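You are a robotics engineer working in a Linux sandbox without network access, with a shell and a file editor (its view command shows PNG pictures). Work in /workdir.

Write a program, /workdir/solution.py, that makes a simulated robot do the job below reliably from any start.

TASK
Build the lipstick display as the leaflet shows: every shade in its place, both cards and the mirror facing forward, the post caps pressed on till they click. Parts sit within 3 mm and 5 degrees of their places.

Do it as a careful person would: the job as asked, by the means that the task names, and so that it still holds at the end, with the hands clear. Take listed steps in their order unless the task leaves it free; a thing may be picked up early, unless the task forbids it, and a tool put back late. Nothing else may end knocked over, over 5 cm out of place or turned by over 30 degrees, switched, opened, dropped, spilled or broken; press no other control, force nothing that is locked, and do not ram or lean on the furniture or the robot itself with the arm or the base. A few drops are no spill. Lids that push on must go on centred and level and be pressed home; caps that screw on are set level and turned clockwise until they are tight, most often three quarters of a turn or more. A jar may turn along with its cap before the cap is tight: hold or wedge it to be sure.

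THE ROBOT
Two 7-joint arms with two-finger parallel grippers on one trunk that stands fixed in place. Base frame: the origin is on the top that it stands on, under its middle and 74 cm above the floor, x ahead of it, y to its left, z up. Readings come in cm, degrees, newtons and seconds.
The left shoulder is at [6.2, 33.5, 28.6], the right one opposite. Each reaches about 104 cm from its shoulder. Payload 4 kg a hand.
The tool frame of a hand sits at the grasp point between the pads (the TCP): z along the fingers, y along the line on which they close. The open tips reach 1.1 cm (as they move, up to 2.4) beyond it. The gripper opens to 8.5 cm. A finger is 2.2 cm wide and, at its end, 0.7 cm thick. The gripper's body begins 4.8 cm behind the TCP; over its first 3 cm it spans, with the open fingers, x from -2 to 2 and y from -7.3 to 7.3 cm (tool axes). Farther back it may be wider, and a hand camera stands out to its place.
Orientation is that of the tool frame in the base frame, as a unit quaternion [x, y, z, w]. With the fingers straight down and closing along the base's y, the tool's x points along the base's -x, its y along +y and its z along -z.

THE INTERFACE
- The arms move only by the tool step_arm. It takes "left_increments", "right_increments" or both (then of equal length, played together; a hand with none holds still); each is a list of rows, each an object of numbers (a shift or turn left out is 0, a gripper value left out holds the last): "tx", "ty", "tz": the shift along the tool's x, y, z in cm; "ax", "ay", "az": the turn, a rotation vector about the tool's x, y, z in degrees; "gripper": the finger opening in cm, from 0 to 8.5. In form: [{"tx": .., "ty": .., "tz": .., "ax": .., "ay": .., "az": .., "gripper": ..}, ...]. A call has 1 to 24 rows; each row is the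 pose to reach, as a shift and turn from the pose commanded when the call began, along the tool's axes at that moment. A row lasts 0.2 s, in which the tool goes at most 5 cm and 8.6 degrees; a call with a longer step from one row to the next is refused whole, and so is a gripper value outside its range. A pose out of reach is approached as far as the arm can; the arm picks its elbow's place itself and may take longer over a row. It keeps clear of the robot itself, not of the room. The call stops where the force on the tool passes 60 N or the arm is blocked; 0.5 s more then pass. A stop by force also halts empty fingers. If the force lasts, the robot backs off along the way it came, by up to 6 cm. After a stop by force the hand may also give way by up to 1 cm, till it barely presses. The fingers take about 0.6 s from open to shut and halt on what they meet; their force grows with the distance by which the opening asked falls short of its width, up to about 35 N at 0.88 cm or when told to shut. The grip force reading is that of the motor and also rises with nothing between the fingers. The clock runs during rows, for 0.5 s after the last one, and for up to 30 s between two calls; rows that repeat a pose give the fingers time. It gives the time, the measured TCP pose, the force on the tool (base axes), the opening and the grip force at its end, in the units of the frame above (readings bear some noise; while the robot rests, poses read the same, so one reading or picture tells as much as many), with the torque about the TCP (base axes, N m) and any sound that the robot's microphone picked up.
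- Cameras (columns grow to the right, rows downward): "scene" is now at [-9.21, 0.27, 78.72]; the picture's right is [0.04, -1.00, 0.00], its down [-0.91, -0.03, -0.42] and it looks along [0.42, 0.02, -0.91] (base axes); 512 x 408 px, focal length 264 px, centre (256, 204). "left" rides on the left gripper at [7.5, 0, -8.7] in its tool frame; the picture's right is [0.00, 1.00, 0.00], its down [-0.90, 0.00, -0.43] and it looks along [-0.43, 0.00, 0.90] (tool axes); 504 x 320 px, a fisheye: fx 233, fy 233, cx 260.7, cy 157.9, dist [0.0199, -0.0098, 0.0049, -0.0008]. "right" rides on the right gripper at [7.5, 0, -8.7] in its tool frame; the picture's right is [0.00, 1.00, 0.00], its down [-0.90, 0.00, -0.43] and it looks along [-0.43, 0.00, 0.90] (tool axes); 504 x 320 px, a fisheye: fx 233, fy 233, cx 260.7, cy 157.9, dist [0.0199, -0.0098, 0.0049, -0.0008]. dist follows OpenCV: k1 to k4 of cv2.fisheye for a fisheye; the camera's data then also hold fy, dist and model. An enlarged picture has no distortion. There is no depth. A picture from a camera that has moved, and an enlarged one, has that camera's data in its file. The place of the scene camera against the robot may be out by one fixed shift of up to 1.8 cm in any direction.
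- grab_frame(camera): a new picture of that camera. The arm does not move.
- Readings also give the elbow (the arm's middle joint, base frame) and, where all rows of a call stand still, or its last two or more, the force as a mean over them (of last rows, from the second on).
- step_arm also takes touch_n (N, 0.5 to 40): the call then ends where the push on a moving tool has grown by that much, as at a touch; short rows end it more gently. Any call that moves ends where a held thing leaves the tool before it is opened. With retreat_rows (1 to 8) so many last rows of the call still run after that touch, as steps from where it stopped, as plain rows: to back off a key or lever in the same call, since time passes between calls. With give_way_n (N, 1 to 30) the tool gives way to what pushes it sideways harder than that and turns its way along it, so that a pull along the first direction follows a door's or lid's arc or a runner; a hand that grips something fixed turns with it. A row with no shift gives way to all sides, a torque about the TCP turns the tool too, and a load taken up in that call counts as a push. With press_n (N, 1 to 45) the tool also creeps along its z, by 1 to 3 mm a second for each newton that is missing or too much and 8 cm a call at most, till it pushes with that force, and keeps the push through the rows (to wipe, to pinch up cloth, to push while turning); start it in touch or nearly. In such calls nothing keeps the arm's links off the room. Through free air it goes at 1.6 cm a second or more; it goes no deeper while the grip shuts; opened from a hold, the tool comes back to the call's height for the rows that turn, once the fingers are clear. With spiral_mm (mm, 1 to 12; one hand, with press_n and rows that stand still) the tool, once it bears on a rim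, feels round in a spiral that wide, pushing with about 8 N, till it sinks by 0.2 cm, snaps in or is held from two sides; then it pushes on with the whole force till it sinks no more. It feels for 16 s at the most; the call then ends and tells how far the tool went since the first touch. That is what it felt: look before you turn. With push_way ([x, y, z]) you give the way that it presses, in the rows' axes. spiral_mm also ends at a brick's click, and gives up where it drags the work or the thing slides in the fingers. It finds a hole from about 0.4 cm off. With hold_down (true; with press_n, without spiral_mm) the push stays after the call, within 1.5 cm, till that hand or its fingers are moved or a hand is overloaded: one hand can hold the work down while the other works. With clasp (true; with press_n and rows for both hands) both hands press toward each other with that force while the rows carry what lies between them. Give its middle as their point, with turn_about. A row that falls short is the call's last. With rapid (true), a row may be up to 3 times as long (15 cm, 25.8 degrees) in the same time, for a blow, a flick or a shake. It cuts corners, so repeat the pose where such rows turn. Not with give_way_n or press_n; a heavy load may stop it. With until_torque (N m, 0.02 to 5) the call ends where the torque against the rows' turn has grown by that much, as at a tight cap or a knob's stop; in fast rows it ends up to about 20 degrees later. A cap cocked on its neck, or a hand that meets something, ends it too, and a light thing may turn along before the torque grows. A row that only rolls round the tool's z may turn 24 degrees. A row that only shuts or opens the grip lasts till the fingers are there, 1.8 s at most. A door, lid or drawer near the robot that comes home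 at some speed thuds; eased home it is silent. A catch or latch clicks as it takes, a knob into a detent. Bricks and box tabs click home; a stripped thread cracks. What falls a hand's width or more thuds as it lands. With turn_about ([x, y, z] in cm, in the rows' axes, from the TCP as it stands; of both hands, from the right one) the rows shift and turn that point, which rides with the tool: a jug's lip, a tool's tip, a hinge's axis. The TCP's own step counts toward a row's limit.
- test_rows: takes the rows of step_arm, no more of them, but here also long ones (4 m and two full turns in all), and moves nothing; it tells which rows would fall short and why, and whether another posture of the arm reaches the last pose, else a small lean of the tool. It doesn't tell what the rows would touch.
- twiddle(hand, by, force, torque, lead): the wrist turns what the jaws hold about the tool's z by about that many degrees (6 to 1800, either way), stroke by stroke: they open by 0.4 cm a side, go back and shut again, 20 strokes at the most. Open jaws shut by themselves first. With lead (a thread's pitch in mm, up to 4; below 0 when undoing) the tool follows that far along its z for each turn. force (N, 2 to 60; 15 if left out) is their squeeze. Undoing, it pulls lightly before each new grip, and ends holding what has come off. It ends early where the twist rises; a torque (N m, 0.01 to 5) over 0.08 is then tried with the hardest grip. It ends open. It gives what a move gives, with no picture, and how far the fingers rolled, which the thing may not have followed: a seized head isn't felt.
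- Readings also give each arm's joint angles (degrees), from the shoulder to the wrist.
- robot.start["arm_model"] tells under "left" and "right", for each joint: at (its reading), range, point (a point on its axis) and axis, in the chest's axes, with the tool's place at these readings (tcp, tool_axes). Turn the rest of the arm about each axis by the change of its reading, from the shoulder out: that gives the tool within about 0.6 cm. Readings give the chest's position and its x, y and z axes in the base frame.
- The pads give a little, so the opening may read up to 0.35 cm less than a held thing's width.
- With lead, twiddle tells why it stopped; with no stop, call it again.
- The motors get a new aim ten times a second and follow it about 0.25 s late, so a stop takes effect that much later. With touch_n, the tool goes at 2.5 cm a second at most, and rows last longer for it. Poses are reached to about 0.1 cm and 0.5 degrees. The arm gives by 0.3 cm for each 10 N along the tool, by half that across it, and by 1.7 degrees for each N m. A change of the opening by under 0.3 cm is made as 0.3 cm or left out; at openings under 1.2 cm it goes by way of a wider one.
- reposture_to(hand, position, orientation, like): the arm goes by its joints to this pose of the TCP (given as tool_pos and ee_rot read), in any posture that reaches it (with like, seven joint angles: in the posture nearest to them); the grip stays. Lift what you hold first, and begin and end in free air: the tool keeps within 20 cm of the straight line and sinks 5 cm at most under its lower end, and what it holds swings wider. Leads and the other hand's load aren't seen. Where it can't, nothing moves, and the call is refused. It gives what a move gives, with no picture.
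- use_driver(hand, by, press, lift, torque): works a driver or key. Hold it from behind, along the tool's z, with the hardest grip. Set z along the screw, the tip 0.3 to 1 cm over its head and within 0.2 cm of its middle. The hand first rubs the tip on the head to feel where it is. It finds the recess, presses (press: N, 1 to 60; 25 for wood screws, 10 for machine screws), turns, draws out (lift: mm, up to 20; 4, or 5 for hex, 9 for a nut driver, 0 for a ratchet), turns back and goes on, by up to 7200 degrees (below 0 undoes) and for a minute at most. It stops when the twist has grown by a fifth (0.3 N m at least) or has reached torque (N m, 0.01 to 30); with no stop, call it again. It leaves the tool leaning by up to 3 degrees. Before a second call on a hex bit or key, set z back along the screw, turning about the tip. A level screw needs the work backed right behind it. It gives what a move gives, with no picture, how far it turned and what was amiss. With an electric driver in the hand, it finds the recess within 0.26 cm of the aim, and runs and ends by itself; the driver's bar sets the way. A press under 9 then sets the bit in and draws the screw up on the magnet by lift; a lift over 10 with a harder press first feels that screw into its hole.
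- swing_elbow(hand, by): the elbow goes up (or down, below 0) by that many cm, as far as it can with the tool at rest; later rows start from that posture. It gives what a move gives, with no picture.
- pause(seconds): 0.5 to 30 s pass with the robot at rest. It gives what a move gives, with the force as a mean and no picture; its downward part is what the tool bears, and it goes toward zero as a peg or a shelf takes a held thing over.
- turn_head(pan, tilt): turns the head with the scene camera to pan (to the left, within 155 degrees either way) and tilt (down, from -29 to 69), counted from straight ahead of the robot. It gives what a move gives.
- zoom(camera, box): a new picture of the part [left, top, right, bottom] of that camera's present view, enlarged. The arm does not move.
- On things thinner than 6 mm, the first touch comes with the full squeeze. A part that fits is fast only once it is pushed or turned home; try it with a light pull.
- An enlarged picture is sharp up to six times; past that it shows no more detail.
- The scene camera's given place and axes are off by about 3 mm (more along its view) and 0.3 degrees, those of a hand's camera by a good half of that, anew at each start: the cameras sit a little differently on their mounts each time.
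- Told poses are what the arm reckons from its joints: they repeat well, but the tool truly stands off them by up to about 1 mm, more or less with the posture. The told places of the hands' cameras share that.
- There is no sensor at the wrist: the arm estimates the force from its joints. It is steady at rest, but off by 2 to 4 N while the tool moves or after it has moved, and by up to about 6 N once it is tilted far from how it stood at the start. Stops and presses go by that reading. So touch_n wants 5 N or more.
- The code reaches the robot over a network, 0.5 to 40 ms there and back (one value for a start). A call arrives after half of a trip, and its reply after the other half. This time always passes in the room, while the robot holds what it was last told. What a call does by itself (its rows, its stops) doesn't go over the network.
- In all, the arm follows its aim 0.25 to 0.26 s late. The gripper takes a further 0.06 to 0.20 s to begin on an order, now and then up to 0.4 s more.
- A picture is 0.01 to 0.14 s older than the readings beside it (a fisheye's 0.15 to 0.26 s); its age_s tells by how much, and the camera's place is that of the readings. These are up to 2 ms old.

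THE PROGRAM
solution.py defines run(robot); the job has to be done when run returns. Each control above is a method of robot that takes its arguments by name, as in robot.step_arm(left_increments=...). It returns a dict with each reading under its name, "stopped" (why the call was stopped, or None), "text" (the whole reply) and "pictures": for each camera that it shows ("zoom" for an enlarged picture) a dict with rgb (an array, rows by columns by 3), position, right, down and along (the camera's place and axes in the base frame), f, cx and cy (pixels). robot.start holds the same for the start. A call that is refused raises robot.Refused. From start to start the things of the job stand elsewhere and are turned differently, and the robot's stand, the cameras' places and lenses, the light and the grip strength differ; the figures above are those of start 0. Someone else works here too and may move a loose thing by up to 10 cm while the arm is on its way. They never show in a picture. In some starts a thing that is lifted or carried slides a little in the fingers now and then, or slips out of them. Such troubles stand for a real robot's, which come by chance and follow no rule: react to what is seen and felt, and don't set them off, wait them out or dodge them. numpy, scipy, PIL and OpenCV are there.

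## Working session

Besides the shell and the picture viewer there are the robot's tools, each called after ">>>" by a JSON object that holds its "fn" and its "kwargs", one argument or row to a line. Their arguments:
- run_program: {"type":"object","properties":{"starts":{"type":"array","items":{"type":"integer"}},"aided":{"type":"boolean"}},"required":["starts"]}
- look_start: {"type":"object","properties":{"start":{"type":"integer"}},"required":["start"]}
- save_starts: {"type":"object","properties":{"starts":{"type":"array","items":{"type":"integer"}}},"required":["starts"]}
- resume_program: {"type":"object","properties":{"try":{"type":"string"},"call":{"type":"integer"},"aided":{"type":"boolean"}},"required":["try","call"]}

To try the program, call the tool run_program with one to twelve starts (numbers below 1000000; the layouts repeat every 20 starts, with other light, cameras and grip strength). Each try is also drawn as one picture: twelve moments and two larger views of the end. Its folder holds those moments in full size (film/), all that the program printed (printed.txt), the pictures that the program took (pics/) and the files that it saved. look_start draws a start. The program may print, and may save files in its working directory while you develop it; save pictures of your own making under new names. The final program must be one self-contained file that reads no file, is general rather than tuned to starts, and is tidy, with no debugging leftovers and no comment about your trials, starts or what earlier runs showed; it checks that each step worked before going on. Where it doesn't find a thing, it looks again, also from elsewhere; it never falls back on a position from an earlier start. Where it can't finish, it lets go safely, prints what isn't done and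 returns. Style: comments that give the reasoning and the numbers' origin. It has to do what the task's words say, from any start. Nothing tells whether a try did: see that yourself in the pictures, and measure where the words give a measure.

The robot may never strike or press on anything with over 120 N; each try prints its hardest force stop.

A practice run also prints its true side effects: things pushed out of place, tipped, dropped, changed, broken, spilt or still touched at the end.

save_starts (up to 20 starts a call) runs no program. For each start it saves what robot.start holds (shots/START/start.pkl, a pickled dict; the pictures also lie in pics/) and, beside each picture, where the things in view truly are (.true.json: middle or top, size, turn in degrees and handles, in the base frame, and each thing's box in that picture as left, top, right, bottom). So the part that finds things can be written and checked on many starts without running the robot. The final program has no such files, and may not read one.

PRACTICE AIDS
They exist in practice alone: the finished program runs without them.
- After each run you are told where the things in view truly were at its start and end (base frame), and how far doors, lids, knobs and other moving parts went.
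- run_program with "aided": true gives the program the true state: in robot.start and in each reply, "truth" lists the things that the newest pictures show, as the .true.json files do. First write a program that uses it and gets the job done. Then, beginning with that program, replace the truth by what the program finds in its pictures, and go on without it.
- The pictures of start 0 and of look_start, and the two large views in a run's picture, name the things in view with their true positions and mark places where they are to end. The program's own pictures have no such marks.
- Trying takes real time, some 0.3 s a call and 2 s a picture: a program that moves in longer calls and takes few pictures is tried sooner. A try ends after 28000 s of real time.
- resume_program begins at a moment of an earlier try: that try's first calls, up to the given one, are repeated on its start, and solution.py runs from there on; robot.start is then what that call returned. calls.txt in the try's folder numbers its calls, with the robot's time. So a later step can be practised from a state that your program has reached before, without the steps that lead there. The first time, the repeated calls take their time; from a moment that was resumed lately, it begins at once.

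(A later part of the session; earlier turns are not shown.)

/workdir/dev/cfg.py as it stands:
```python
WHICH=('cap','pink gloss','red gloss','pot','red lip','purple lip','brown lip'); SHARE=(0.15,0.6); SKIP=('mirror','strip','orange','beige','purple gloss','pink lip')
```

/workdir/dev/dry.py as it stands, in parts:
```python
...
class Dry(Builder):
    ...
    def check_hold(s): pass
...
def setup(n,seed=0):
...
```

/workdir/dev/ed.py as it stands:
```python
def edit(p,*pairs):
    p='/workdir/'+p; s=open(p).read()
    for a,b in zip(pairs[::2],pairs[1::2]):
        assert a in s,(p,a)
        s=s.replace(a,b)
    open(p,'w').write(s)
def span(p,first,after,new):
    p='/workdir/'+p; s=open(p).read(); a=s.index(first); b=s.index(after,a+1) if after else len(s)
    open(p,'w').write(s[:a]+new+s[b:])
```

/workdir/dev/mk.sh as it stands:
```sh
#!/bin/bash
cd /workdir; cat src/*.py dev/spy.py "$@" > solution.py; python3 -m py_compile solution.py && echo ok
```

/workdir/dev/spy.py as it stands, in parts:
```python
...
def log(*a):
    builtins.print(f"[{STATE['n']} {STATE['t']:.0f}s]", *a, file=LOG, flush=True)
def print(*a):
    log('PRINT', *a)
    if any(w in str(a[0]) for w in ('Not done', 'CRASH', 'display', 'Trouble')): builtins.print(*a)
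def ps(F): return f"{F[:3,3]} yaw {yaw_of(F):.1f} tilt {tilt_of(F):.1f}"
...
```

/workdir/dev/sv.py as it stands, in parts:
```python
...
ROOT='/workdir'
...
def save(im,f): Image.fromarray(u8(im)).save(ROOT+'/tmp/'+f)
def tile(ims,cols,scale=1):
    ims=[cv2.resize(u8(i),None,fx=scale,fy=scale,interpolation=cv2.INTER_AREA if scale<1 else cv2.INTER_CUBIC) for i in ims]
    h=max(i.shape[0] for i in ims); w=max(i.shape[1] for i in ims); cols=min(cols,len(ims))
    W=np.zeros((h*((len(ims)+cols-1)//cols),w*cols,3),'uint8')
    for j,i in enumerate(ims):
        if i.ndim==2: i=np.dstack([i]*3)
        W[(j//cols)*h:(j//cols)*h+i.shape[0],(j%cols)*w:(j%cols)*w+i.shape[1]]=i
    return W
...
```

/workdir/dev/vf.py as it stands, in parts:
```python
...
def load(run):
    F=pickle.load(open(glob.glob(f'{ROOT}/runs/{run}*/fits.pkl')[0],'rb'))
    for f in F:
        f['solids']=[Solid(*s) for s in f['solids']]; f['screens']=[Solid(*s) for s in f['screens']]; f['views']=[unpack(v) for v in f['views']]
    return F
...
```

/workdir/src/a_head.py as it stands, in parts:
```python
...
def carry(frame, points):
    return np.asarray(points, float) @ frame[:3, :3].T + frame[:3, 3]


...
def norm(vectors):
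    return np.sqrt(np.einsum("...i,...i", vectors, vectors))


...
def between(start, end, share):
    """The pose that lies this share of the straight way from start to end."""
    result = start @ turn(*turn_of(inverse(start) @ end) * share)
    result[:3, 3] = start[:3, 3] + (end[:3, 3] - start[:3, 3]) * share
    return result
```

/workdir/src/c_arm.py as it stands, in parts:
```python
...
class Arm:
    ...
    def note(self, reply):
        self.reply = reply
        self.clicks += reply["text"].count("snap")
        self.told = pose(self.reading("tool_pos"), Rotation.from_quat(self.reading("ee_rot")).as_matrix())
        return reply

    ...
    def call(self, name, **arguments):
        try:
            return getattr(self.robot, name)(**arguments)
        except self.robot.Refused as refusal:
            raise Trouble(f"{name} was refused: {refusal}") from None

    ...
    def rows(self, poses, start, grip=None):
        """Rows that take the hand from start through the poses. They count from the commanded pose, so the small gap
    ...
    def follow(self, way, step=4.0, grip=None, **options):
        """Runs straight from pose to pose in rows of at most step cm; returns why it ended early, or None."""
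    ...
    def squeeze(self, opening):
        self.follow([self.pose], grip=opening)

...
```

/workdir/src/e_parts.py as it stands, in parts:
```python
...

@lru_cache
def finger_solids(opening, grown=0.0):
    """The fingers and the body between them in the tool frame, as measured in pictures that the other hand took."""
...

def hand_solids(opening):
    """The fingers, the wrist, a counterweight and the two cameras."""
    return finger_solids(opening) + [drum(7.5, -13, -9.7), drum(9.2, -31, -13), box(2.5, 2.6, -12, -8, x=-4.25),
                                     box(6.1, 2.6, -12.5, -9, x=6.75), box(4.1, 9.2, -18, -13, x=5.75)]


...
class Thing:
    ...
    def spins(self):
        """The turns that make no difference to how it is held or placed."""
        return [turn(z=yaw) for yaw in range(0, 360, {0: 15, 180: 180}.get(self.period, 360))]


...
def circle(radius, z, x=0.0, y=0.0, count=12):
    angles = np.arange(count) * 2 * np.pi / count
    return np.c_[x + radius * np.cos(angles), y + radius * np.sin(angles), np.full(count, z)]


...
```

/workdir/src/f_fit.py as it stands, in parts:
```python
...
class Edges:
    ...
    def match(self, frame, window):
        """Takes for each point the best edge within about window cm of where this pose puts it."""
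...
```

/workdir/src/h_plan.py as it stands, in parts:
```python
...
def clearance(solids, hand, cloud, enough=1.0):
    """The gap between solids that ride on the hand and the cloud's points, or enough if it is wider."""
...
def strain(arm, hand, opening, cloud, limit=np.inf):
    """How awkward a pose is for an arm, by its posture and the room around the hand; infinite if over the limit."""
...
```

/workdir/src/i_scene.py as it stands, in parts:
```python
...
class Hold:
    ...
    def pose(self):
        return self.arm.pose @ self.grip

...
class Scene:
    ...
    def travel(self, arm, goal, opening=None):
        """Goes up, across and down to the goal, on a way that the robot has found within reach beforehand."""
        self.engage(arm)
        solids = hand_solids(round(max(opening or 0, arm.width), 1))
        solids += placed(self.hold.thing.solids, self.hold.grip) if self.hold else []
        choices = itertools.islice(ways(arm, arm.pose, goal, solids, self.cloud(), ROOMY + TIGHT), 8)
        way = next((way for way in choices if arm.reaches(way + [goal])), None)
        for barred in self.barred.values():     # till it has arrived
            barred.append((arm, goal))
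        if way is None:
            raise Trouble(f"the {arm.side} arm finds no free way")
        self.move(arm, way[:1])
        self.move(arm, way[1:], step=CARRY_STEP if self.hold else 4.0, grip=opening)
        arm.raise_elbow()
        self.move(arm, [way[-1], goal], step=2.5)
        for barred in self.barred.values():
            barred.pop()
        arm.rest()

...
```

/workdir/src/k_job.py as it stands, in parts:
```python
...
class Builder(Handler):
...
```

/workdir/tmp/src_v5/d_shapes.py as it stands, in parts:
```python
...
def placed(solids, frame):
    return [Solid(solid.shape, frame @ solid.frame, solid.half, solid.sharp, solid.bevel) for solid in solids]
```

```bash
cd /workdir/dev && python3 - <<'E'
from ed import *
edit('src/e_parts.py','def hand_solids(opening):','@lru_cache\ndef hand_solids(opening):')
edit('src/i_scene.py','''        solids = hand_solids(round(max(opening or 0, arm.width), 1))
        solids += placed(self.hold.thing.solids, self.hold.grip) if self.hold else []
''','''        load = placed(self.hold.thing.solids, self.hold.grip) if self.hold else []
        solids = hand_solids(round(max(opening or 0, arm.width), 1)) + load
''')
E
cat > bad2.py <<'E'
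from dry import *
ims=[]
for f in sorted(glob.glob(f'{ROOT}/tmp/bad_*.pkl')):
    d=pickle.load(open(f,'rb')); b=setup(d['n'])
    for t,p in zip(b.things,d['poses']): t.pose=p
    for i in d['bad']:
        t=b.things[i]; c=carry(t.pose,t.middle); im=np.full((300,300,3),255,'uint8'); cl=b.cloud(t); cl=cl[np.argsort(cl[:,2])]
        px=lambda p:(int(150-6*(p[1]-c[1])),int(150-6*(p[0]-c[0])))
        for p in cl[norm((cl-c)[:,:2])<36]: cv2.circle(im,px(p),2,(int(max(200-p[2]*12,0)),)*2+(230,),-1)
        for p in carry(t.pose,t.skin): cv2.circle(im,px(p),1,(255,0,0),-1)
        cv2.circle(im,px(t.pose[:3,3]),4,(0,160,0),-1)
        cloud=b.cloud(t); n=[0,0,0]
        for g in t.low_grasps:
            for s in t.spins():
                h=t.pose@s@g.hand; o=min(g.width+1.1,8.5)
                if h[2,2]<-.4:
                    n[0]+=1; n[1]+=clearance(hand_solids(o),h,cloud)>.12; n[2]+=min(strain(a,h,o,cloud) for a in b.arms)<99
        cv2.putText(im,f"{f[-8:-4]} {t.name} {c.round()} {list(map(int,n))}",(2,12),0,.38,(0,0,0)); ims.append(im)
save(tile(ims,5),'a.png')
E
rm -f ../tmp/a.png; python3 bad2.py
```

```text
(no output)
```

View /workdir/tmp/a.png

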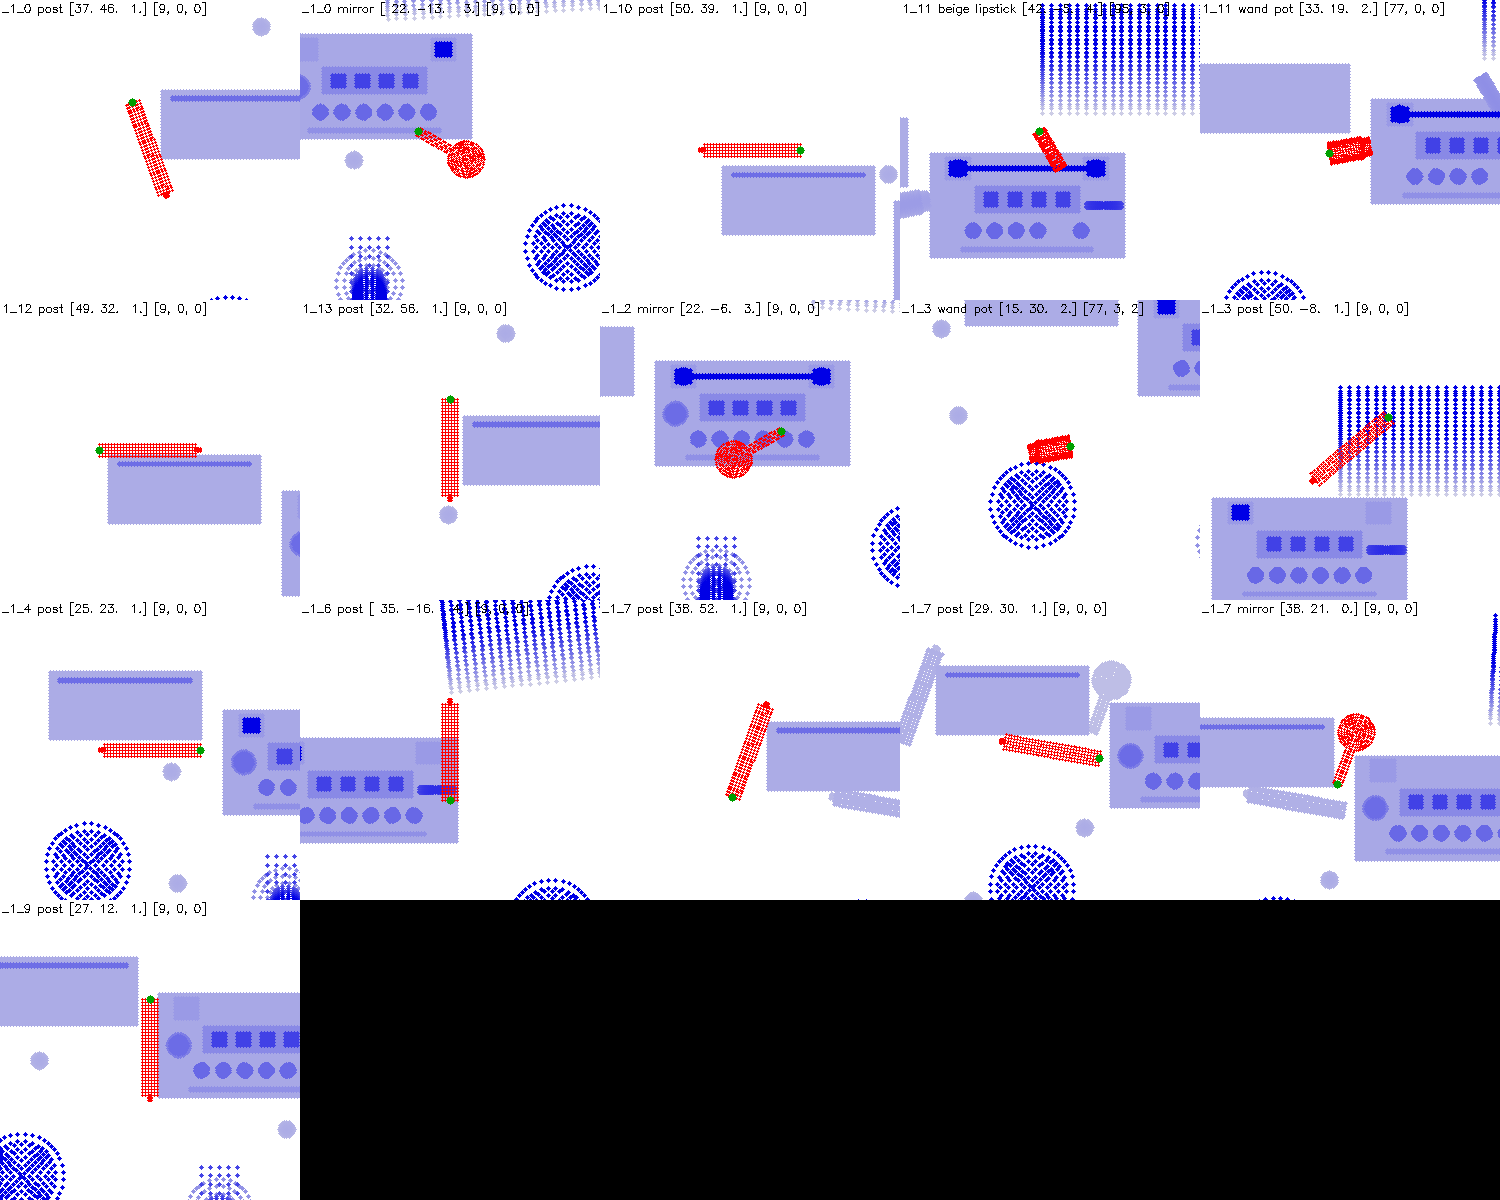

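```bash
cd /workdir/dev && cat slips.py; grep -H -B0 "left the tool" ../runs/0[12]*/log.txt | grep -v -E "019_|020_" | sed 's/  */ /g' | cut -c9-120
```

```text
import sys,glob,re
for f in sorted(sum((glob.glob(f'/workdir/runs/{r}*/log.txt') for r in sys.argv[1:]),[])):
    out=[]
    for l in open(f):
        m=re.search(r'\[(\d+) (\d+)s\]  REGARD (.*) foot moved \[(.*?)\] \[(.*?)\](?: TRUE gap \[(.*?)\])?',l)
        if m:
            d=list(map(float,m.group(4).split())); g=list(map(float,m.group(6).split())) if m.group(6) else [0,0,0]
            if d[2]+g[2]<-0.15 and (d[2]<-.15 or g[2]<-.2): out.append(f"{m.group(3)}@{m.group(2)} {d[2]+g[2]:.2f}")
        m=re.search(r'\[(\d+) (\d+)s\] PRINT.*?the (.*) (has slipped|is no longer)',l)
        if m: out.append(f"{'OUT' if 'slip' in m.group(4) else 'MOVED'} {m.group(3)}@{m.group(2)}")
    print(f.split('/')[-2],'; '.join(out))
016_start0/log.txt:[687 731s] step l 5 {} pos [37.86 35.89 8.35] F [1.3 1.3 0.7] w 0.0 28.0 | stopped in row 5 (

017_start4/log.txt:[535 599s] step l 5 {} pos [46.68 13.09 26.73] F [-0.8 -1.3 -2.1] w 0.0 15.7 | heard: thud / 

018_start0/log.txt:[413 441s] step r 12 {} pos [ 42.4 -37.12 21.05] F [-1. 0.3 -0.3] w 0.0 27.8 | heard: thud / 



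021_start26/log.txt:[523 629s] step l 24 {} pos [24.27 49.04 14.8 ] F [-2. -0.2 0.7] w 0.0 31.2 | heard: thud / 

021_start26/log.txt:[1084 1388s] step r 14 {} pos [ 34.56 -19.96 28.99] F [ 2.5 -1. 1. ] w 0.0 23.4 | heard: thu

021_start28/log.txt:[312 333s] step l 24 {} pos [45.03 0.37 28.9 ] F [2.4 2.5 2.1] w 0.0 25.8 | heard: thud / st

022_start28/log.txt:[528 594s] step l 5 {} pos [57.32 22.65 7.81] F [ 1. 0.4 -1.5] w 1.0 2.7 | stopped in row 5 

023_start24/log.txt:[1247 1590s] step r 24 {} pos [ -1.92 -22.6 33.95] F [-0.1 1.4 -1.2] w 0.0 25.8 | heard: thu
```

```bash
cd /workdir/dev && cat > inject.py <<'E'


# drops on purpose, to practise the recovery
DROPPED = set(); RNG = np.random.default_rng(SEED)
_move = Scene.move
def move(self, arm, way, **options):
    h = self.hold
    if h and len(way) > 3 and sys._getframe(1).f_code.co_name == 'travel' and h.thing not in DROPPED and any(w in h.thing.name for w in WHICH):
        DROPPED.add(h.thing); k = max(int(len(way) * RNG.uniform(*SHARE)), 1)
        if k > 1: arm.follow(way[:k - 1], step=1.0)
        start = arm.pose; rows = arm.rows([between(start, way[k - 1], s / 4) for s in range(1, 9)], start)
        for r in rows[3:]: r['gripper'] = h.width + 0.8
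        arm.note(arm.call('step_arm', **{arm.side + '_increments': rows})); arm.aim = arm.pose; arm.squeeze(0)
        log('NOTE dropped', h.thing.name, ps(h.pose)); self.check_hold()
    _move(self, arm, way, **options)
Scene.move = move
_steps = Builder.steps
def steps(self):
    for parts, supports in _steps(self):
        yield {t: a for t, a in parts.items() if not any(w in t.name for w in SKIP)}, supports
Builder.steps = steps
ROUNDS = 2
E
echo "SEED=1; WHICH=('post','mirror','pink gloss','red gloss','pot','red lip','purple lip'); SHARE=(0.05,0.5); SKIP=('strip','orange','beige','purple gloss','pink lip','brown')" > cfg.py; cd ..; dev/mk.sh dev/cfg.py dev/inject.py
```

```text
ok
```

>>> {"fn": "run_program", "kwargs": {
  "starts": [1,2,5,8],
  "aided": true
}}

```text
start 1: the program ran to its end; ended at 2979 s after 2620 calls; force stops 0; side effects: none; picture: runs/026_start1/film.png
truly, at the start (base frame, cm): grooved post middle [42.0, 30.0, 8.9], turned -90.0 degrees; grooved post middle [42.0, 24.0, 8.9], turned -90.0 degrees; header card middle [46.3, 21.5, 4.0], turned -90.0 degrees; shade strip middle [37.7, 21.5, 2.4], turned -90.0 degrees; round mirror middle [42.0, 14.5, 6.6], turned -90.0 degrees; gloss riser middle [55.8, 22.2, 2.2], turned 84.0 degrees; wand pot middle [26.1, 37.3, 3.4], turned 42.0 degrees; red tester lipstick middle [33.7, -49.2, 3.6], turned -38.0 degrees; orange tester lipstick middle [24.6, -31.0, 3.6], turned -23.0 degrees; pink tester lipstick middle [17.6, -28.1, 3.6], turned -87.0 degrees; purple tester lipstick middle [18.8, -20.1, 3.6], turned -133.0 degrees; beige tester lipstick middle [38.2, -58.0, 3.6], turned 172.0 degrees; brown tester lipstick middle [14.0, -10.9, 3.6], turned 2.0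 degrees; pink tester gloss middle [38.9, -44.5, 3.9], turned -117.0 degrees; orange tester gloss middle [27.8, -47.4, 3.9], turned -89.0 degrees; red tester gloss middle [41.5, -36.5, 3.9], turned -107.0 degrees
truly, at the end (base frame, cm): grooved post middle [39.2, 0.5, 9.2], turned -90.0 degrees; grooved post middle [37.2, 6.4, 1.2], turned 2.0 degrees; header card middle [46.4, 21.5, 4.0], turned -90.0 degrees; shade strip middle [37.7, 21.5, 2.4], turned -90.0 degrees; round mirror middle [33.0, -23.8, 6.9], turned -90.0 degrees; gloss riser middle [33.9, -11.1, 3.0], turned 90.0 degrees; wand pot middle [31.2, 38.7, 1.8], turned 0.0 degrees; red tester lipstick middle [28.8, -2.0, 4.4], turned -49.0 degrees; orange tester lipstick middle [24.6, -31.0, 3.6], turned -23.0 degrees; pink tester lipstick middle [17.6, -28.1, 3.6], turned -87.0 degrees; purple tester lipstick middle [28.8, -12.7, 4.4], turned -50.0 degrees; beige tester lipstick middle [38.2, -58.0, 3.6], turned 172.0 degrees; brown tester lipstick middle [14.0, -10.9, 3.6], turned 2.0 degrees; pink tester gloss middle [34.0, -5.1, 7.3], turned 90.0 degrees; orange tester gloss middle [27.8, -47.4, 3.9], turned -89.0 degrees; red tester gloss middle [33.9, -13.1, 7.3], turned 0.0 degrees
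Trouble: the post has slipped out of the fingers.
Trouble: the post has slipped out of the fingers.
Trouble: the post has slipped out of the fingers.
Trouble: no arm can bring the post to its place.
Trouble: the pink gloss has slipped out of the fingers.
Trouble: the red gloss has slipped out of the fingers.
Trouble: the red gloss does not touch down.
Trouble: the mirror has slipped out of the fingers.
Trouble: the wand pot has slipped out of the fingers.
Trouble: the wand pot is nowhere to be seen.
Trouble: the mirror has slipped out of the fingers.
Trouble: the red lipstick has slipped out of the fingers.
Trouble: the purple lipstick has slipped out of the fingers.
Trouble: the red lipstick has slipped out of the fingers.
Trouble: the purple lipstick does not rest where it was let go.
Trouble: no arm can bring the post to its place.
Trouble: no arm can bring the post to its place.
Trouble: no arm can bring the wand pot to its place.
Trouble: no arm can bring the wand pot to its place.
Not done: post, header card, shade strip, orange gloss, purple gloss, orange lipstick, pink lipstick, beige lipstick, brown lipstick, wand pot, post cap, post cap.

start 2: the program ran to its end; ended at 3477 s after 3248 calls; force stops 0; side effects: lb stick red on the floor; picture: runs/026_start2/film.png
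truly, at the start (base frame, cm): grooved post middle [37.0, 35.0, 8.9], turned -90.0 degrees; grooved post middle [37.0, 29.0, 8.9], turned -90.0 degrees; header card middle [41.3, 26.5, 4.0], turned -90.0 degrees; shade strip middle [32.7, 26.5, 2.4], turned -90.0 degrees; round mirror middle [37.0, 19.5, 6.6], turned -90.0 degrees; gloss riser middle [25.9, 20.4, 2.2], turned -90.0 degrees; wand pot middle [14.2, -13.3, 3.4], turned -45.0 degrees; red tester lipstick middle [3.7, -12.1, 3.6], turned -13.0 degrees; orange tester lipstick middle [42.9, -2.8, 3.6], turned -5.0 degrees; pink tester lipstick middle [39.8, -60.1, 3.6], turned -128.0 degrees; purple tester lipstick middle [25.1, -30.9, 3.6], turned -168.0 degrees; beige tester lipstick middle [30.8, -51.2, 3.6], turned -6.0 degrees; brown tester lipstick middle [16.1, -31.9, 3.6], turned 88.0 degrees; pink tester gloss middle [26.3, -46.6, 3.9], turned -85.0 degrees; orange tester gloss middle [39.6, -38.5, 3.9], turned -110.0 degrees; red tester gloss middle [32.1, -30.1, 3.9], turned -79.0 degrees
truly, at the end (base frame, cm): grooved post middle [34.2, 5.5, 9.2], turned -90.0 degrees; grooved post middle [51.8, 2.7, 1.0], turned -105.0 degrees; header card middle [41.4, 26.5, 4.0], turned -90.0 degrees; shade strip middle [32.7, 26.5, 2.4], turned -90.0 degrees; round mirror middle [37.7, 11.5, 6.1], turned -90.0 degrees; gloss riser middle [29.0, -6.0, 3.0], turned -90.0 degrees; wand pot middle [9.1, 0.2, 1.8], turned 34.0 degrees; red tester lipstick middle [13.1, -61.3, -73.0], turned -129.0 degrees; orange tester lipstick middle [42.9, -2.8, 3.6], turned -5.0 degrees; pink tester lipstick middle [39.8, -60.1, 3.6], turned -128.0 degrees; purple tester lipstick middle [34.9, -33.4, 1.0], turned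 104.0 degrees; beige tester lipstick middle [30.8, -51.2, 3.6], turned -6.0 degrees; brown tester lipstick middle [16.1, -31.9, 3.6], turned 88.0 degrees; pink tester gloss middle [28.9, 0.0, 7.3], turned -90.0 degrees; orange tester gloss middle [39.6, -38.5, 3.9], turned -110.0 degrees; red tester gloss middle [29.0, -8.0, 7.3], turned -90.0 degrees
Trouble: the post has slipped out of the fingers.
Trouble: the post has slipped out of the fingers.
Trouble: no arm can bring the post to its place.
Trouble: the pink gloss has slipped out of the fingers.
Trouble: the red gloss has slipped out of the fingers.
Trouble: the mirror has slipped out of the fingers.
Trouble: the mirror is nowhere to be seen.
Trouble: the wand pot has slipped out of the fingers.
Trouble: the mirror is nowhere to be seen.
Trouble: no arm can bring the wand pot to its place.
Trouble: the red lipstick has slipped out of the fingers.
Trouble: the red lipstick is nowhere to be seen.
Trouble: the purple lipstick has slipped out of the fingers.
Trouble: the red lipstick is nowhere to be seen.
Trouble: no arm can bring the purple lipstick to its place.
Trouble: no arm can bring the post to its place.
Trouble: no arm can bring the post to its place.
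Trouble: the mirror is nowhere to be seen.
Trouble: no arm can bring the wand pot to its place.
Trouble: the mirror is nowhere to be seen.
Trouble: no arm can bring the wand pot to its place.
Trouble: the red lipstick is nowhere to be seen.
Trouble: no arm can bring the purple lipstick to its place.
Trouble: the red lipstick is nowhere to be seen.
Trouble: no arm can bring the purple lipstick to its place.
Not done: post, mirror, header card, shade strip, orange gloss, purple gloss, red lipstick, orange lipstick, pink lipstick, purple lipstick, beige lipstick, brown lipstick, wand pot, post cap, post cap.

start 5: the program ran to its end; ended at 8632 s after 8162 calls; force stops 2, the hardest at 65 N; side effects: none; picture: runs/026_start5/film.png
truly, at the start (base frame, cm): grooved post middle [42.0, 60.0, 8.9], turned -90.0 degrees; grooved post middle [42.0, 54.0, 8.9], turned -90.0 degrees; header card middle [46.3, 51.5, 4.0], turned -90.0 degrees; shade strip middle [37.7, 51.5, 2.4], turned -90.0 degrees; round mirror middle [42.0, 44.5, 6.6], turned -90.0 degrees; gloss riser middle [18.3, 67.0, 2.2], turned 136.0 degrees; wand pot middle [27.2, 44.0, 3.4], turned 89.0 degrees; red tester lipstick middle [46.7, 26.9, 3.6], turned 51.0 degrees; orange tester lipstick middle [19.3, 24.0, 3.6], turned -165.0 degrees; pink tester lipstick middle [21.8, -14.1, 3.6], turned 5.0 degrees; purple tester lipstick middle [21.1, -0.1, 3.6], turned 21.0 degrees; beige tester lipstick middle [19.2, -29.3, 3.6], turned 44.0 degrees; brown tester lipstick middle [15.9, 19.0, 3.6], turned 107.0 degrees; pink tester gloss middle [46.2, -4.5, 3.9], turned -71.0 degrees; orange tester gloss middle [28.8, -23.8, 3.9], turned -58.0 degrees; red tester gloss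 middle [36.4, -8.4, 3.9], turned -107.0 degrees
truly, at the end (base frame, cm): grooved post middle [36.4, 4.7, 9.2], turned -156.0 degrees; grooved post middle [8.5, 3.0, 3.8], turned 44.0 degrees; header card middle [31.6, -7.5, 2.2], turned -176.0 degrees; shade strip middle [37.7, 51.5, 2.4], turned -90.0 degrees; round mirror middle [37.9, 29.5, 0.4], turned -88.0 degrees; gloss riser middle [23.8, 4.9, 3.0], turned -156.0 degrees; wand pot middle [42.3, 18.8, 1.8], turned -142.0 degrees; red tester lipstick middle [38.4, 21.5, 1.0], turned -52.0 degrees; orange tester lipstick middle [19.3, 24.0, 3.6], turned -165.0 degrees; pink tester lipstick middle [21.8, -14.1, 3.6], turned 5.0 degrees; purple tester lipstick middle [17.1, -10.4, 1.0], turned -88.0 degrees; beige tester lipstick middle [19.2, -29.3, 3.6], turned 44.0 degrees; brown tester lipstick middle [15.9, 19.0, 3.6], turned 107.0 degrees; pink tester gloss middle [39.3, 34.2, 1.0], turned -81.0 degrees; orange tester gloss middle [28.8, -23.8, 3.9], turned -58.0 degrees; red tester gloss middle [30.5, -8.1, 1.0], turned -84.0 degrees
force on the tool passed its limit at 65 N (the readings are from after the stop); the commanded pose is now the measured one.
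Trouble: the red gloss is no longer where it was.
Trouble: the red gloss is nowhere to be seen.
Trouble: the mirror has slipped out of the fingers.
Trouble: the mirror is nowhere to be seen.
Trouble: the wand pot has slipped out of the fingers.
Trouble: the wand pot is nowhere to be seen.
Trouble: the mirror is nowhere to be seen.
Trouble: the wand pot is nowhere to be seen.
Trouble: the red lipstick has slipped out of the fingers.
Trouble: the red lipstick is nowhere to be seen.
Trouble: the purple lipstick has slipped out of the fingers.
Trouble: the red lipstick is nowhere to be seen.
Trouble: the purple lipstick does not rest where it was let go.
Trouble: the purple lipstick is nowhere to be seen.
Trouble: the left arm was stopped: stopped in row 1 (left hand): the force on the tool passed its limit at 60 N (the readings are from after the stop); the commanded pose is now the measured one.
Trouble: the post cap does not rest where it was let go.
Trouble: the left arm was stopped: stopped in row 4 (left hand): the force on the tool changed by as much as was asked; the commanded pose now lies on the row's line, as far along as the tool got.
Trouble: the left arm was stopped: stopped in row 5 (left hand): the force on the tool changed by as much as was asked; the commanded pose now lies on the row's line, as far along as the tool got.
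Trouble: the pink gloss does not rest where it was let go.
Trouble: the pink gloss is nowhere to be seen.
Trouble: the post cap is nowhere to be seen.
Trouble: the red gloss is nowhere to be seen.
Trouble: the pink gloss is nowhere to be seen.
Trouble: the post cap is nowhere to be seen.
Trouble: the red gloss is nowhere to be seen.
Trouble: the mirror is nowhere to be seen.
Trouble: the wand pot is nowhere to be seen.
Trouble: the mirror is nowhere to be seen.
Trouble: the wand pot is nowhere to be seen.
Trouble: the red lipstick is nowhere to be seen.
Trouble: the red lipstick is nowhere to be seen.
Trouble: the right arm was stopped: stopped in row 7 (right hand): the force on the tool changed by as much as was asked; the commanded pose now lies on the row's line, as far along as the tool got.
Not done: mirror, shade strip, pink gloss, orange gloss, red gloss, purple gloss, red lipstick, orange lipstick, pink lipstick, purple lipstick, beige lipstick, brown lipstick, wand pot, post cap, post cap.

start 8: the program ran to its end; ended at 4064 s after 3702 calls; force stops 0; side effects: none; picture: runs/026_start8/film.png
truly, at the start (base frame, cm): grooved post middle [42.0, 40.0, 8.9], turned -90.0 degrees; grooved post middle [42.0, 34.0, 8.9], turned -90.0 degrees; header card middle [46.3, 31.5, 4.0], turned -90.0 degrees; shade strip middle [37.7, 31.5, 2.4], turned -90.0 degrees; round mirror middle [42.0, 24.5, 6.6], turned -90.0 degrees; gloss riser middle [57.3, 22.7, 2.2], turned 114.0 degrees; wand pot middle [58.2, 40.1, 3.4], turned 5.0 degrees; red tester lipstick middle [15.8, -36.1, 3.6], turned -93.0 degrees; orange tester lipstick middle [53.7, -10.3, 3.6], turned 170.0 degrees; pink tester lipstick middle [17.5, -11.8, 3.6],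 turned -37.0 degrees; purple tester lipstick middle [34.1, -47.3, 3.6], turned 110.0 degrees; beige tester lipstick middle [10.7, -45.9, 3.6], turned 8.0 degrees; brown tester lipstick middle [53.3, 0.0, 3.6], turned 62.0 degrees; pink tester gloss middle [31.3, -25.5, 3.9], turned -109.0 degrees; orange tester gloss middle [28.4, -33.8, 3.9], turned -76.0 degrees; red tester gloss middle [35.2, -22.5, 3.9], turned -85.0 degrees
truly, at the end (base frame, cm): grooved post middle [39.2, 10.5, 9.2], turned -90.0 degrees; grooved post middle [39.2, -12.5, 9.2], turned 90.0 degrees; header card middle [39.2, -1.1, 13.1], turned -90.0 degrees; shade strip middle [37.7, 31.5, 2.4], turned -90.0 degrees; round mirror middle [33.0, -13.8, 6.9], turned -90.0 degrees; gloss riser middle [34.0, -1.0, 3.0], turned 90.0 degrees; wand pot middle [17.1, 0.1, 3.4], turned -137.0 degrees; red tester lipstick middle [28.8, 8.0, 4.4], turned -27.0 degrees; orange tester lipstick middle [53.7, -10.3, 3.6], turned 170.0 degrees; pink tester lipstick middle [17.5, -11.8, 3.6], turned -37.0 degrees; purple tester lipstick middle [28.8, -2.8, 4.4], turned 104.0 degrees; beige tester lipstick middle [10.7, -45.9, 3.6], turned 8.0 degrees; brown tester lipstick middle [53.3, 0.0, 3.6], turned 62.0 degrees; pink tester gloss middle [34.0, 5.0, 7.3], turned 90.0 degrees; orange tester gloss middle [30.5, -44.8, 1.0], turned -95.0 degrees; red tester gloss middle [34.1, -18.4, 1.0], turned -86.0 degrees
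Trouble: the post has slipped out of the fingers.
Trouble: the post has slipped out of the fingers.
Trouble: no arm can bring the post to its place.
Trouble: the pink gloss has slipped out of the fingers.
Trouble: the red gloss has slipped out of the fingers.
Trouble: the red gloss has slipped out of the fingers.
Trouble: the mirror has slipped out of the fingers.
Trouble: the wand pot is no longer where it was.
Trouble: the wand pot has slipped out of the fingers.
Trouble: the red lipstick has slipped out of the fingers.
Trouble: the purple lipstick has slipped out of the fingers.
Trouble: the fingers closed to 2.4 cm, not on the post.
Trouble: the post cap has slipped out of the fingers.
Trouble: the post cap is nowhere to be seen.
Trouble: the post cap is nowhere to be seen.
Trouble: the post cap has slipped out of the fingers.
Trouble: the post cap is nowhere to be seen.
Trouble: the post cap is nowhere to be seen.
Trouble: no arm can bring the red gloss to its place.
Trouble: no arm can bring the red gloss to its place.
Trouble: the wand pot does not rest where it was let go.
Trouble: the wand pot does not rest where it was let go.
Trouble: the wand pot is nowhere to be seen.
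Not done: shade strip, orange gloss, red gloss, purple gloss, orange lipstick, pink lipstick, beige lipstick, brown lipstick, wand pot, post cap, post cap.
```

```bash
cd /workdir && sed -i "s/for w in ('Not done', 'CRASH', 'display', 'Trouble')/for w in ('Not done', 'CRASH', 'display')/" dev/spy.py && cat > dev/rec.py <<'E'
import sys,re,glob
# story of the recoveries: rec.py run [from to] 
f=glob.glob(f'/workdir/runs/{sys.argv[1]}/log.txt')[0]; a,b=(map(int,sys.argv[2:4]) if len(sys.argv)>2 else (0,10**9)); out=[]
for l in open(f):
    m=re.match(r'\[(\d+) (\d+)s\] +(.*)',l)
    if not m or not a<=int(m.group(1))<=b: continue
    t=m.group(3)
    if not re.match('PRINT Trouble|NOTE|IDENT|FIND|PLAN|GUESS',t): continue
    t=re.sub(r'-?\d+\.\d*',lambda x:f'{float(x.group()):.1f}'.replace('.0','').replace('-0 ','0 '),t); t=re.sub(r'\s+',' ',t).replace('[ ','[').replace(' ]',']').replace('PRINT Trouble: the','!').replace(' yaw ',' y').replace(' tilt ',' t').replace('lipstick','lip').replace('TRUE gap','gap')
    if t.startswith('PLAN'):
        t=re.sub(r' pick y\S+| put y\S+| cost.*','',t)
        if out and out[-1][1].startswith(t[:12]): out.pop()
    if t.startswith('FIND') and 'none' not in t: continue
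    if t.startswith('GUESS') and out: out[-1]=(out[-1][0],out[-1][1]+' '+t.split()[0]); continue
    out.append((m.group(1),t[:130]))
for n,t in out: print(n,t)
E
python3 dev/rec.py 026_start1
```

```text
271 PLAN post [42 29.9 0.5] y-0 t0 -> left to [39 0 1] 0 lean 0
293 NOTE dropped post [44 20.8 19.8] y0.4 t0.6
293 ! post has slipped out of the fingers.
323 IDENT#0 post 3 [44.2 20.6 0] y-0 t0.6 -> False GUESS#0
348 IDENT#1 post 3 [51.7 25.7 0] y-86.2 t0 -> False
373 IDENT#2 post 3 [42 28.7 3.3] y-92.8 t90 -> False
398 IDENT#3 post 3 [50.3 31 3.3] y-150.4 t90 -> False
545 IDENT#4 post 3 [41.2 -40.8 0] y-107.2 t0 -> False
578 IDENT#5 post 3 [55.6 28.1 1] y4.5 t90 -> [71.5 29.2 1] y-174.5 t71.4 gap [-0.1 0.1 0.1] t71 y95
578 PLAN post [42 23.9 0.5] y-0 t0 -> left to [39 -23 1] 0 lean 10
600 NOTE dropped post [47.1 2.9 14.6] y-89.8 t0.5
600 ! post has slipped out of the fingers.
630 IDENT#6 post 3 [46.7 3.2 0] y-89.2 t0.5 -> False GUESS#1
655 IDENT#7 post 3 [45.6 6.8 1] y-177 t90 -> [45.6 7 1.9] y-86.7 t95.9 gap [-0.1 0.1 0.2] t90 y3
655 PLAN post [71.5 29.2 1] y-174.5 t71.4 -> left to [17 -5 0] 0 lean 60
677 ! post has slipped out of the fingers.
708 IDENT#8 post 3 [16.8 -5 0] y-152.5 t0 -> False GUESS#2
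733 IDENT#9 post 3 [21 -4.9 0] y-155.6 t0 -> [21 -4.9 0] y-155.8 t0 gap [-0 0.1 0.1] t0 y115
733 PRINT Trouble: no arm can bring the post to its place.
733 PLAN gloss riser [55.8 22.1 0] y-5.8 t0 -> left to [34 -11 2] 9 lean 0
769 PLAN pink gloss [38.8 -44.6 0] y-29.9 t0 -> right to [34 -5 3] 0 lean 0
798 NOTE dropped pink gloss [41.5 -38.6 9.8] y-22.2 t0.5
798 ! pink gloss has slipped out of the fingers.
829 IDENT#10 pink gloss 3 [41.8 -38.6 0] y-23.4 t0.5 -> False GUESS#3
853 IDENT#11 pink gloss 3 [37.1 -42.1 0.9] y-161.5 t90 -> [37.1 -42.1 1] y-161.5 t91.3 gap [-0 0.1 0.1] t90 y-72
853 PLAN red gloss [41.5 -36.6 0] y-17.3 t0 -> right to [34 -13 3] 0 lean 0
875 NOTE dropped red gloss [39.6 -22.3 9.8] y-7.5 t0.4
875 ! red gloss has slipped out of the fingers.
907 IDENT#12 red gloss 3 [39.4 -22.4 0] y-6.9 t0.4 -> False GUESS#4
933 IDENT#13 red gloss 3 [46.6 -28.1 0.9] y98.7 t90 -> [46.5 -28.1 0.7] y98.5 t88.8 gap [0 0.1 0.2] t90 y120
1014 PLAN pink gloss [22.2 10 0] y-0.3 t0 -> left to [34 -5 3] 0 lean 0
1053 PLAN red gloss [46.5 -28.1 0.7] y98.5 t88.8 -> left to [22 10 0] 0 lean 60
1086 ! red gloss does not touch down.
1102 PLAN mirror [42 14.4 0.5] y-0 t0 -> right to [33 -24 1] 0 lean 0
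1133 NOTE dropped mirror [43.1 3.9 10.3] y0.2 t0.8
1133 ! mirror has slipped out of the fingers.
1164 IDENT#14 mirror 3 [43 3.5 0] y1.2 t0.8 -> False GUESS#5
1190 IDENT#15 mirror 3 [41.1 7.8 2.7] y-92.5 t90 -> [41.2 7.8 2.6] y-91.5 t90.8 gap [-0 0.1 0.2] t90 y178
1190 PLAN wand pot [26.2 37.1 0] y-0 t0 -> left to [33 2 1] 0 lean 10
1220 NOTE dropped wand pot [32.8 30.2 9.8] y176.1 t0.4
1220 ! wand pot has slipped out of the fingers.
1251 IDENT#16 wand pot 3 [33.1 29.9 0] y176.1 t0.4 -> False GUESS#6
1277 IDENT#17 wand pot 3 [41 44.2 1.8] y-31.7 t90 -> False
1302 IDENT#18 wand pot 3 [31.7 19.5 3.7] y-6.7 t90 -> False
1327 IDENT#19 wand pot 3 [32.3 46.7 1.8] y-91.5 t90 -> False
1485 IDENT#20 wand pot 3 [32.4 46.4 1.8] y-98.2 t90 -> False
1499 IDENT#21 wand pot 1 [57.3 -70 0] y-0 t0 -> False
1530 IDENT#22 wand pot 3 [27.9 36.4 1.8] y44.9 t90 -> False
1530 FIND wand pot none [([31.2, 38.7, 1.8], 90)]
1530 ! wand pot is nowhere to be seen.
1566 PLAN mirror [23.2 10 0.4] y-0 t90 -> right to [22 10 0] 0 lean 60
1598 ! mirror has slipped out of the fingers.
1632 IDENT#23 mirror 3 [22.6 9.5 0.4] y-2.3 t90 -> False GUESS#7
1657 IDENT#24 mirror 3 [28.3 8.7 0.4] y-5.4 t90 -> [28.3 8.7 0.4] y-5.4 t90.9 gap [-0 0.1 0.1] t90 y-95
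1697 IDENT#25 wand pot 3 [32.6 30.1 0] y176.1 t0.4 -> False GUESS#8
1722 IDENT#26 wand pot 3 [49.9 44.8 1.8] y-144.1 t90 -> False
1747 IDENT#27 wand pot 3 [43.6 47.8 1.8] y-73.9 t90 -> False
1772 IDENT#28 wand pot 3 [51.6 45.1 1.8] y-153.9 t90 -> False
1907 IDENT#29 wand pot 1 [58.5 -69.7 0] y-0 t0 -> False
1939 IDENT#30 wand pot 3 [32.4 46.4 1.8] y-96.5 t90 -> False
1953 IDENT#31 wand pot 1 [59.3 -72.4 1.8] y88.6 t90 -> [59.3 -65.5 1.5] y-90 t84.7 gap [-28.1 107.6 0] t90 y0
1953 PLAN red lip [33.7 -49.3 0] y-0 t0 -> right to [29 -2 1] 0 lean 0
1975 NOTE dropped red lip [40.9 -27.9 13.7] y171.2 t0.6
1975 ! red lip has slipped out of the fingers.
2007 IDENT#32 red lip 3 [41.2 -28.4 0] y171.2 t0.6 -> False GUESS#9
2033 IDENT#33 red lip 3 [32.7 -39.6 1] y48.4 t90 -> [37.5 -34.2 0.9] y-132.3 t89.5 gap [0 0.1 0.1] t90 y-42
2033 PLAN purple lip [18.8 -20.2 0] y-0 t0 -> left to [29 -13 1] 0 lean 0
2062 NOTE dropped purple lip [24.3 -17.1 9.5] y112.2 t0.5
2062 ! purple lip has slipped out of the fingers.
2093 IDENT#34 purple lip 3 [24.7 -17.6 0] y112.2 t0.5 -> False GUESS#10
2118 IDENT#35 purple lip 3 [21.6 -10.7 1] y-92.3 t90 -> [21.3 -17.9 1.1] y87.1 t92.5 gap [0 0.1 0] t90 y177
2118 PLAN red lip [37.5 -34.2 0.9] y-132.3 t89.5 -> right to [31 15 1] 90 lean 120
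2149 ! red lip has slipped out of the fingers.
2181 IDENT#36 red lip 3 [37.5 -34.4 0.9] y-133.7 t89.5 -> False GUESS#11
2206 IDENT#37 red lip 3 [37.5 -37.3 1] y-134.6 t90 -> [37.5 -37.3 0.9] y-134.5 t88.8 gap [0.1 0.1 -0] t90 y-45
2207 PLAN purple lip [21.3 -17.9 1.1] y87.1 t92.5 -> right to [31 15 1] 90 lean 90
2242 ! purple lip does not rest where it was let go.
2274 IDENT#38 purple lip 3 [30.7 14.6 1] y179.1 t90 -> [30.7 14.2 1] y179.6 t90.4 gap [0.1 0.1 0.1] t90 y-90
2274 PLAN post [21 -4.9 0] y-155.8 t0 -> right to [39 0 1] 0 lean 0
2312 PRINT Trouble: no arm can bring the post to its place.
2312 PRINT Trouble: no arm can bring the post to its place.
2348 PLAN red gloss [17 -4.9 0] y-89.4 t0 -> right to [34 -13 3] 0 lean 0
2386 PLAN mirror [28.3 8.7 0.4] y-5.4 t90.9 -> right to [33 -24 1] 0 lean 45
2430 PRINT Trouble: no arm can bring the wand pot to its place.
2431 PRINT Trouble: no arm can bring the wand pot to its place.
2502 PLAN red lip [17 -5 0] y-90 t0 -> right to [29 -2 1] 0 lean 0
2575 PLAN purple lip [17 -4.9 0] y-90 t0 -> right to [29 -13 1] 0 lean 0
```

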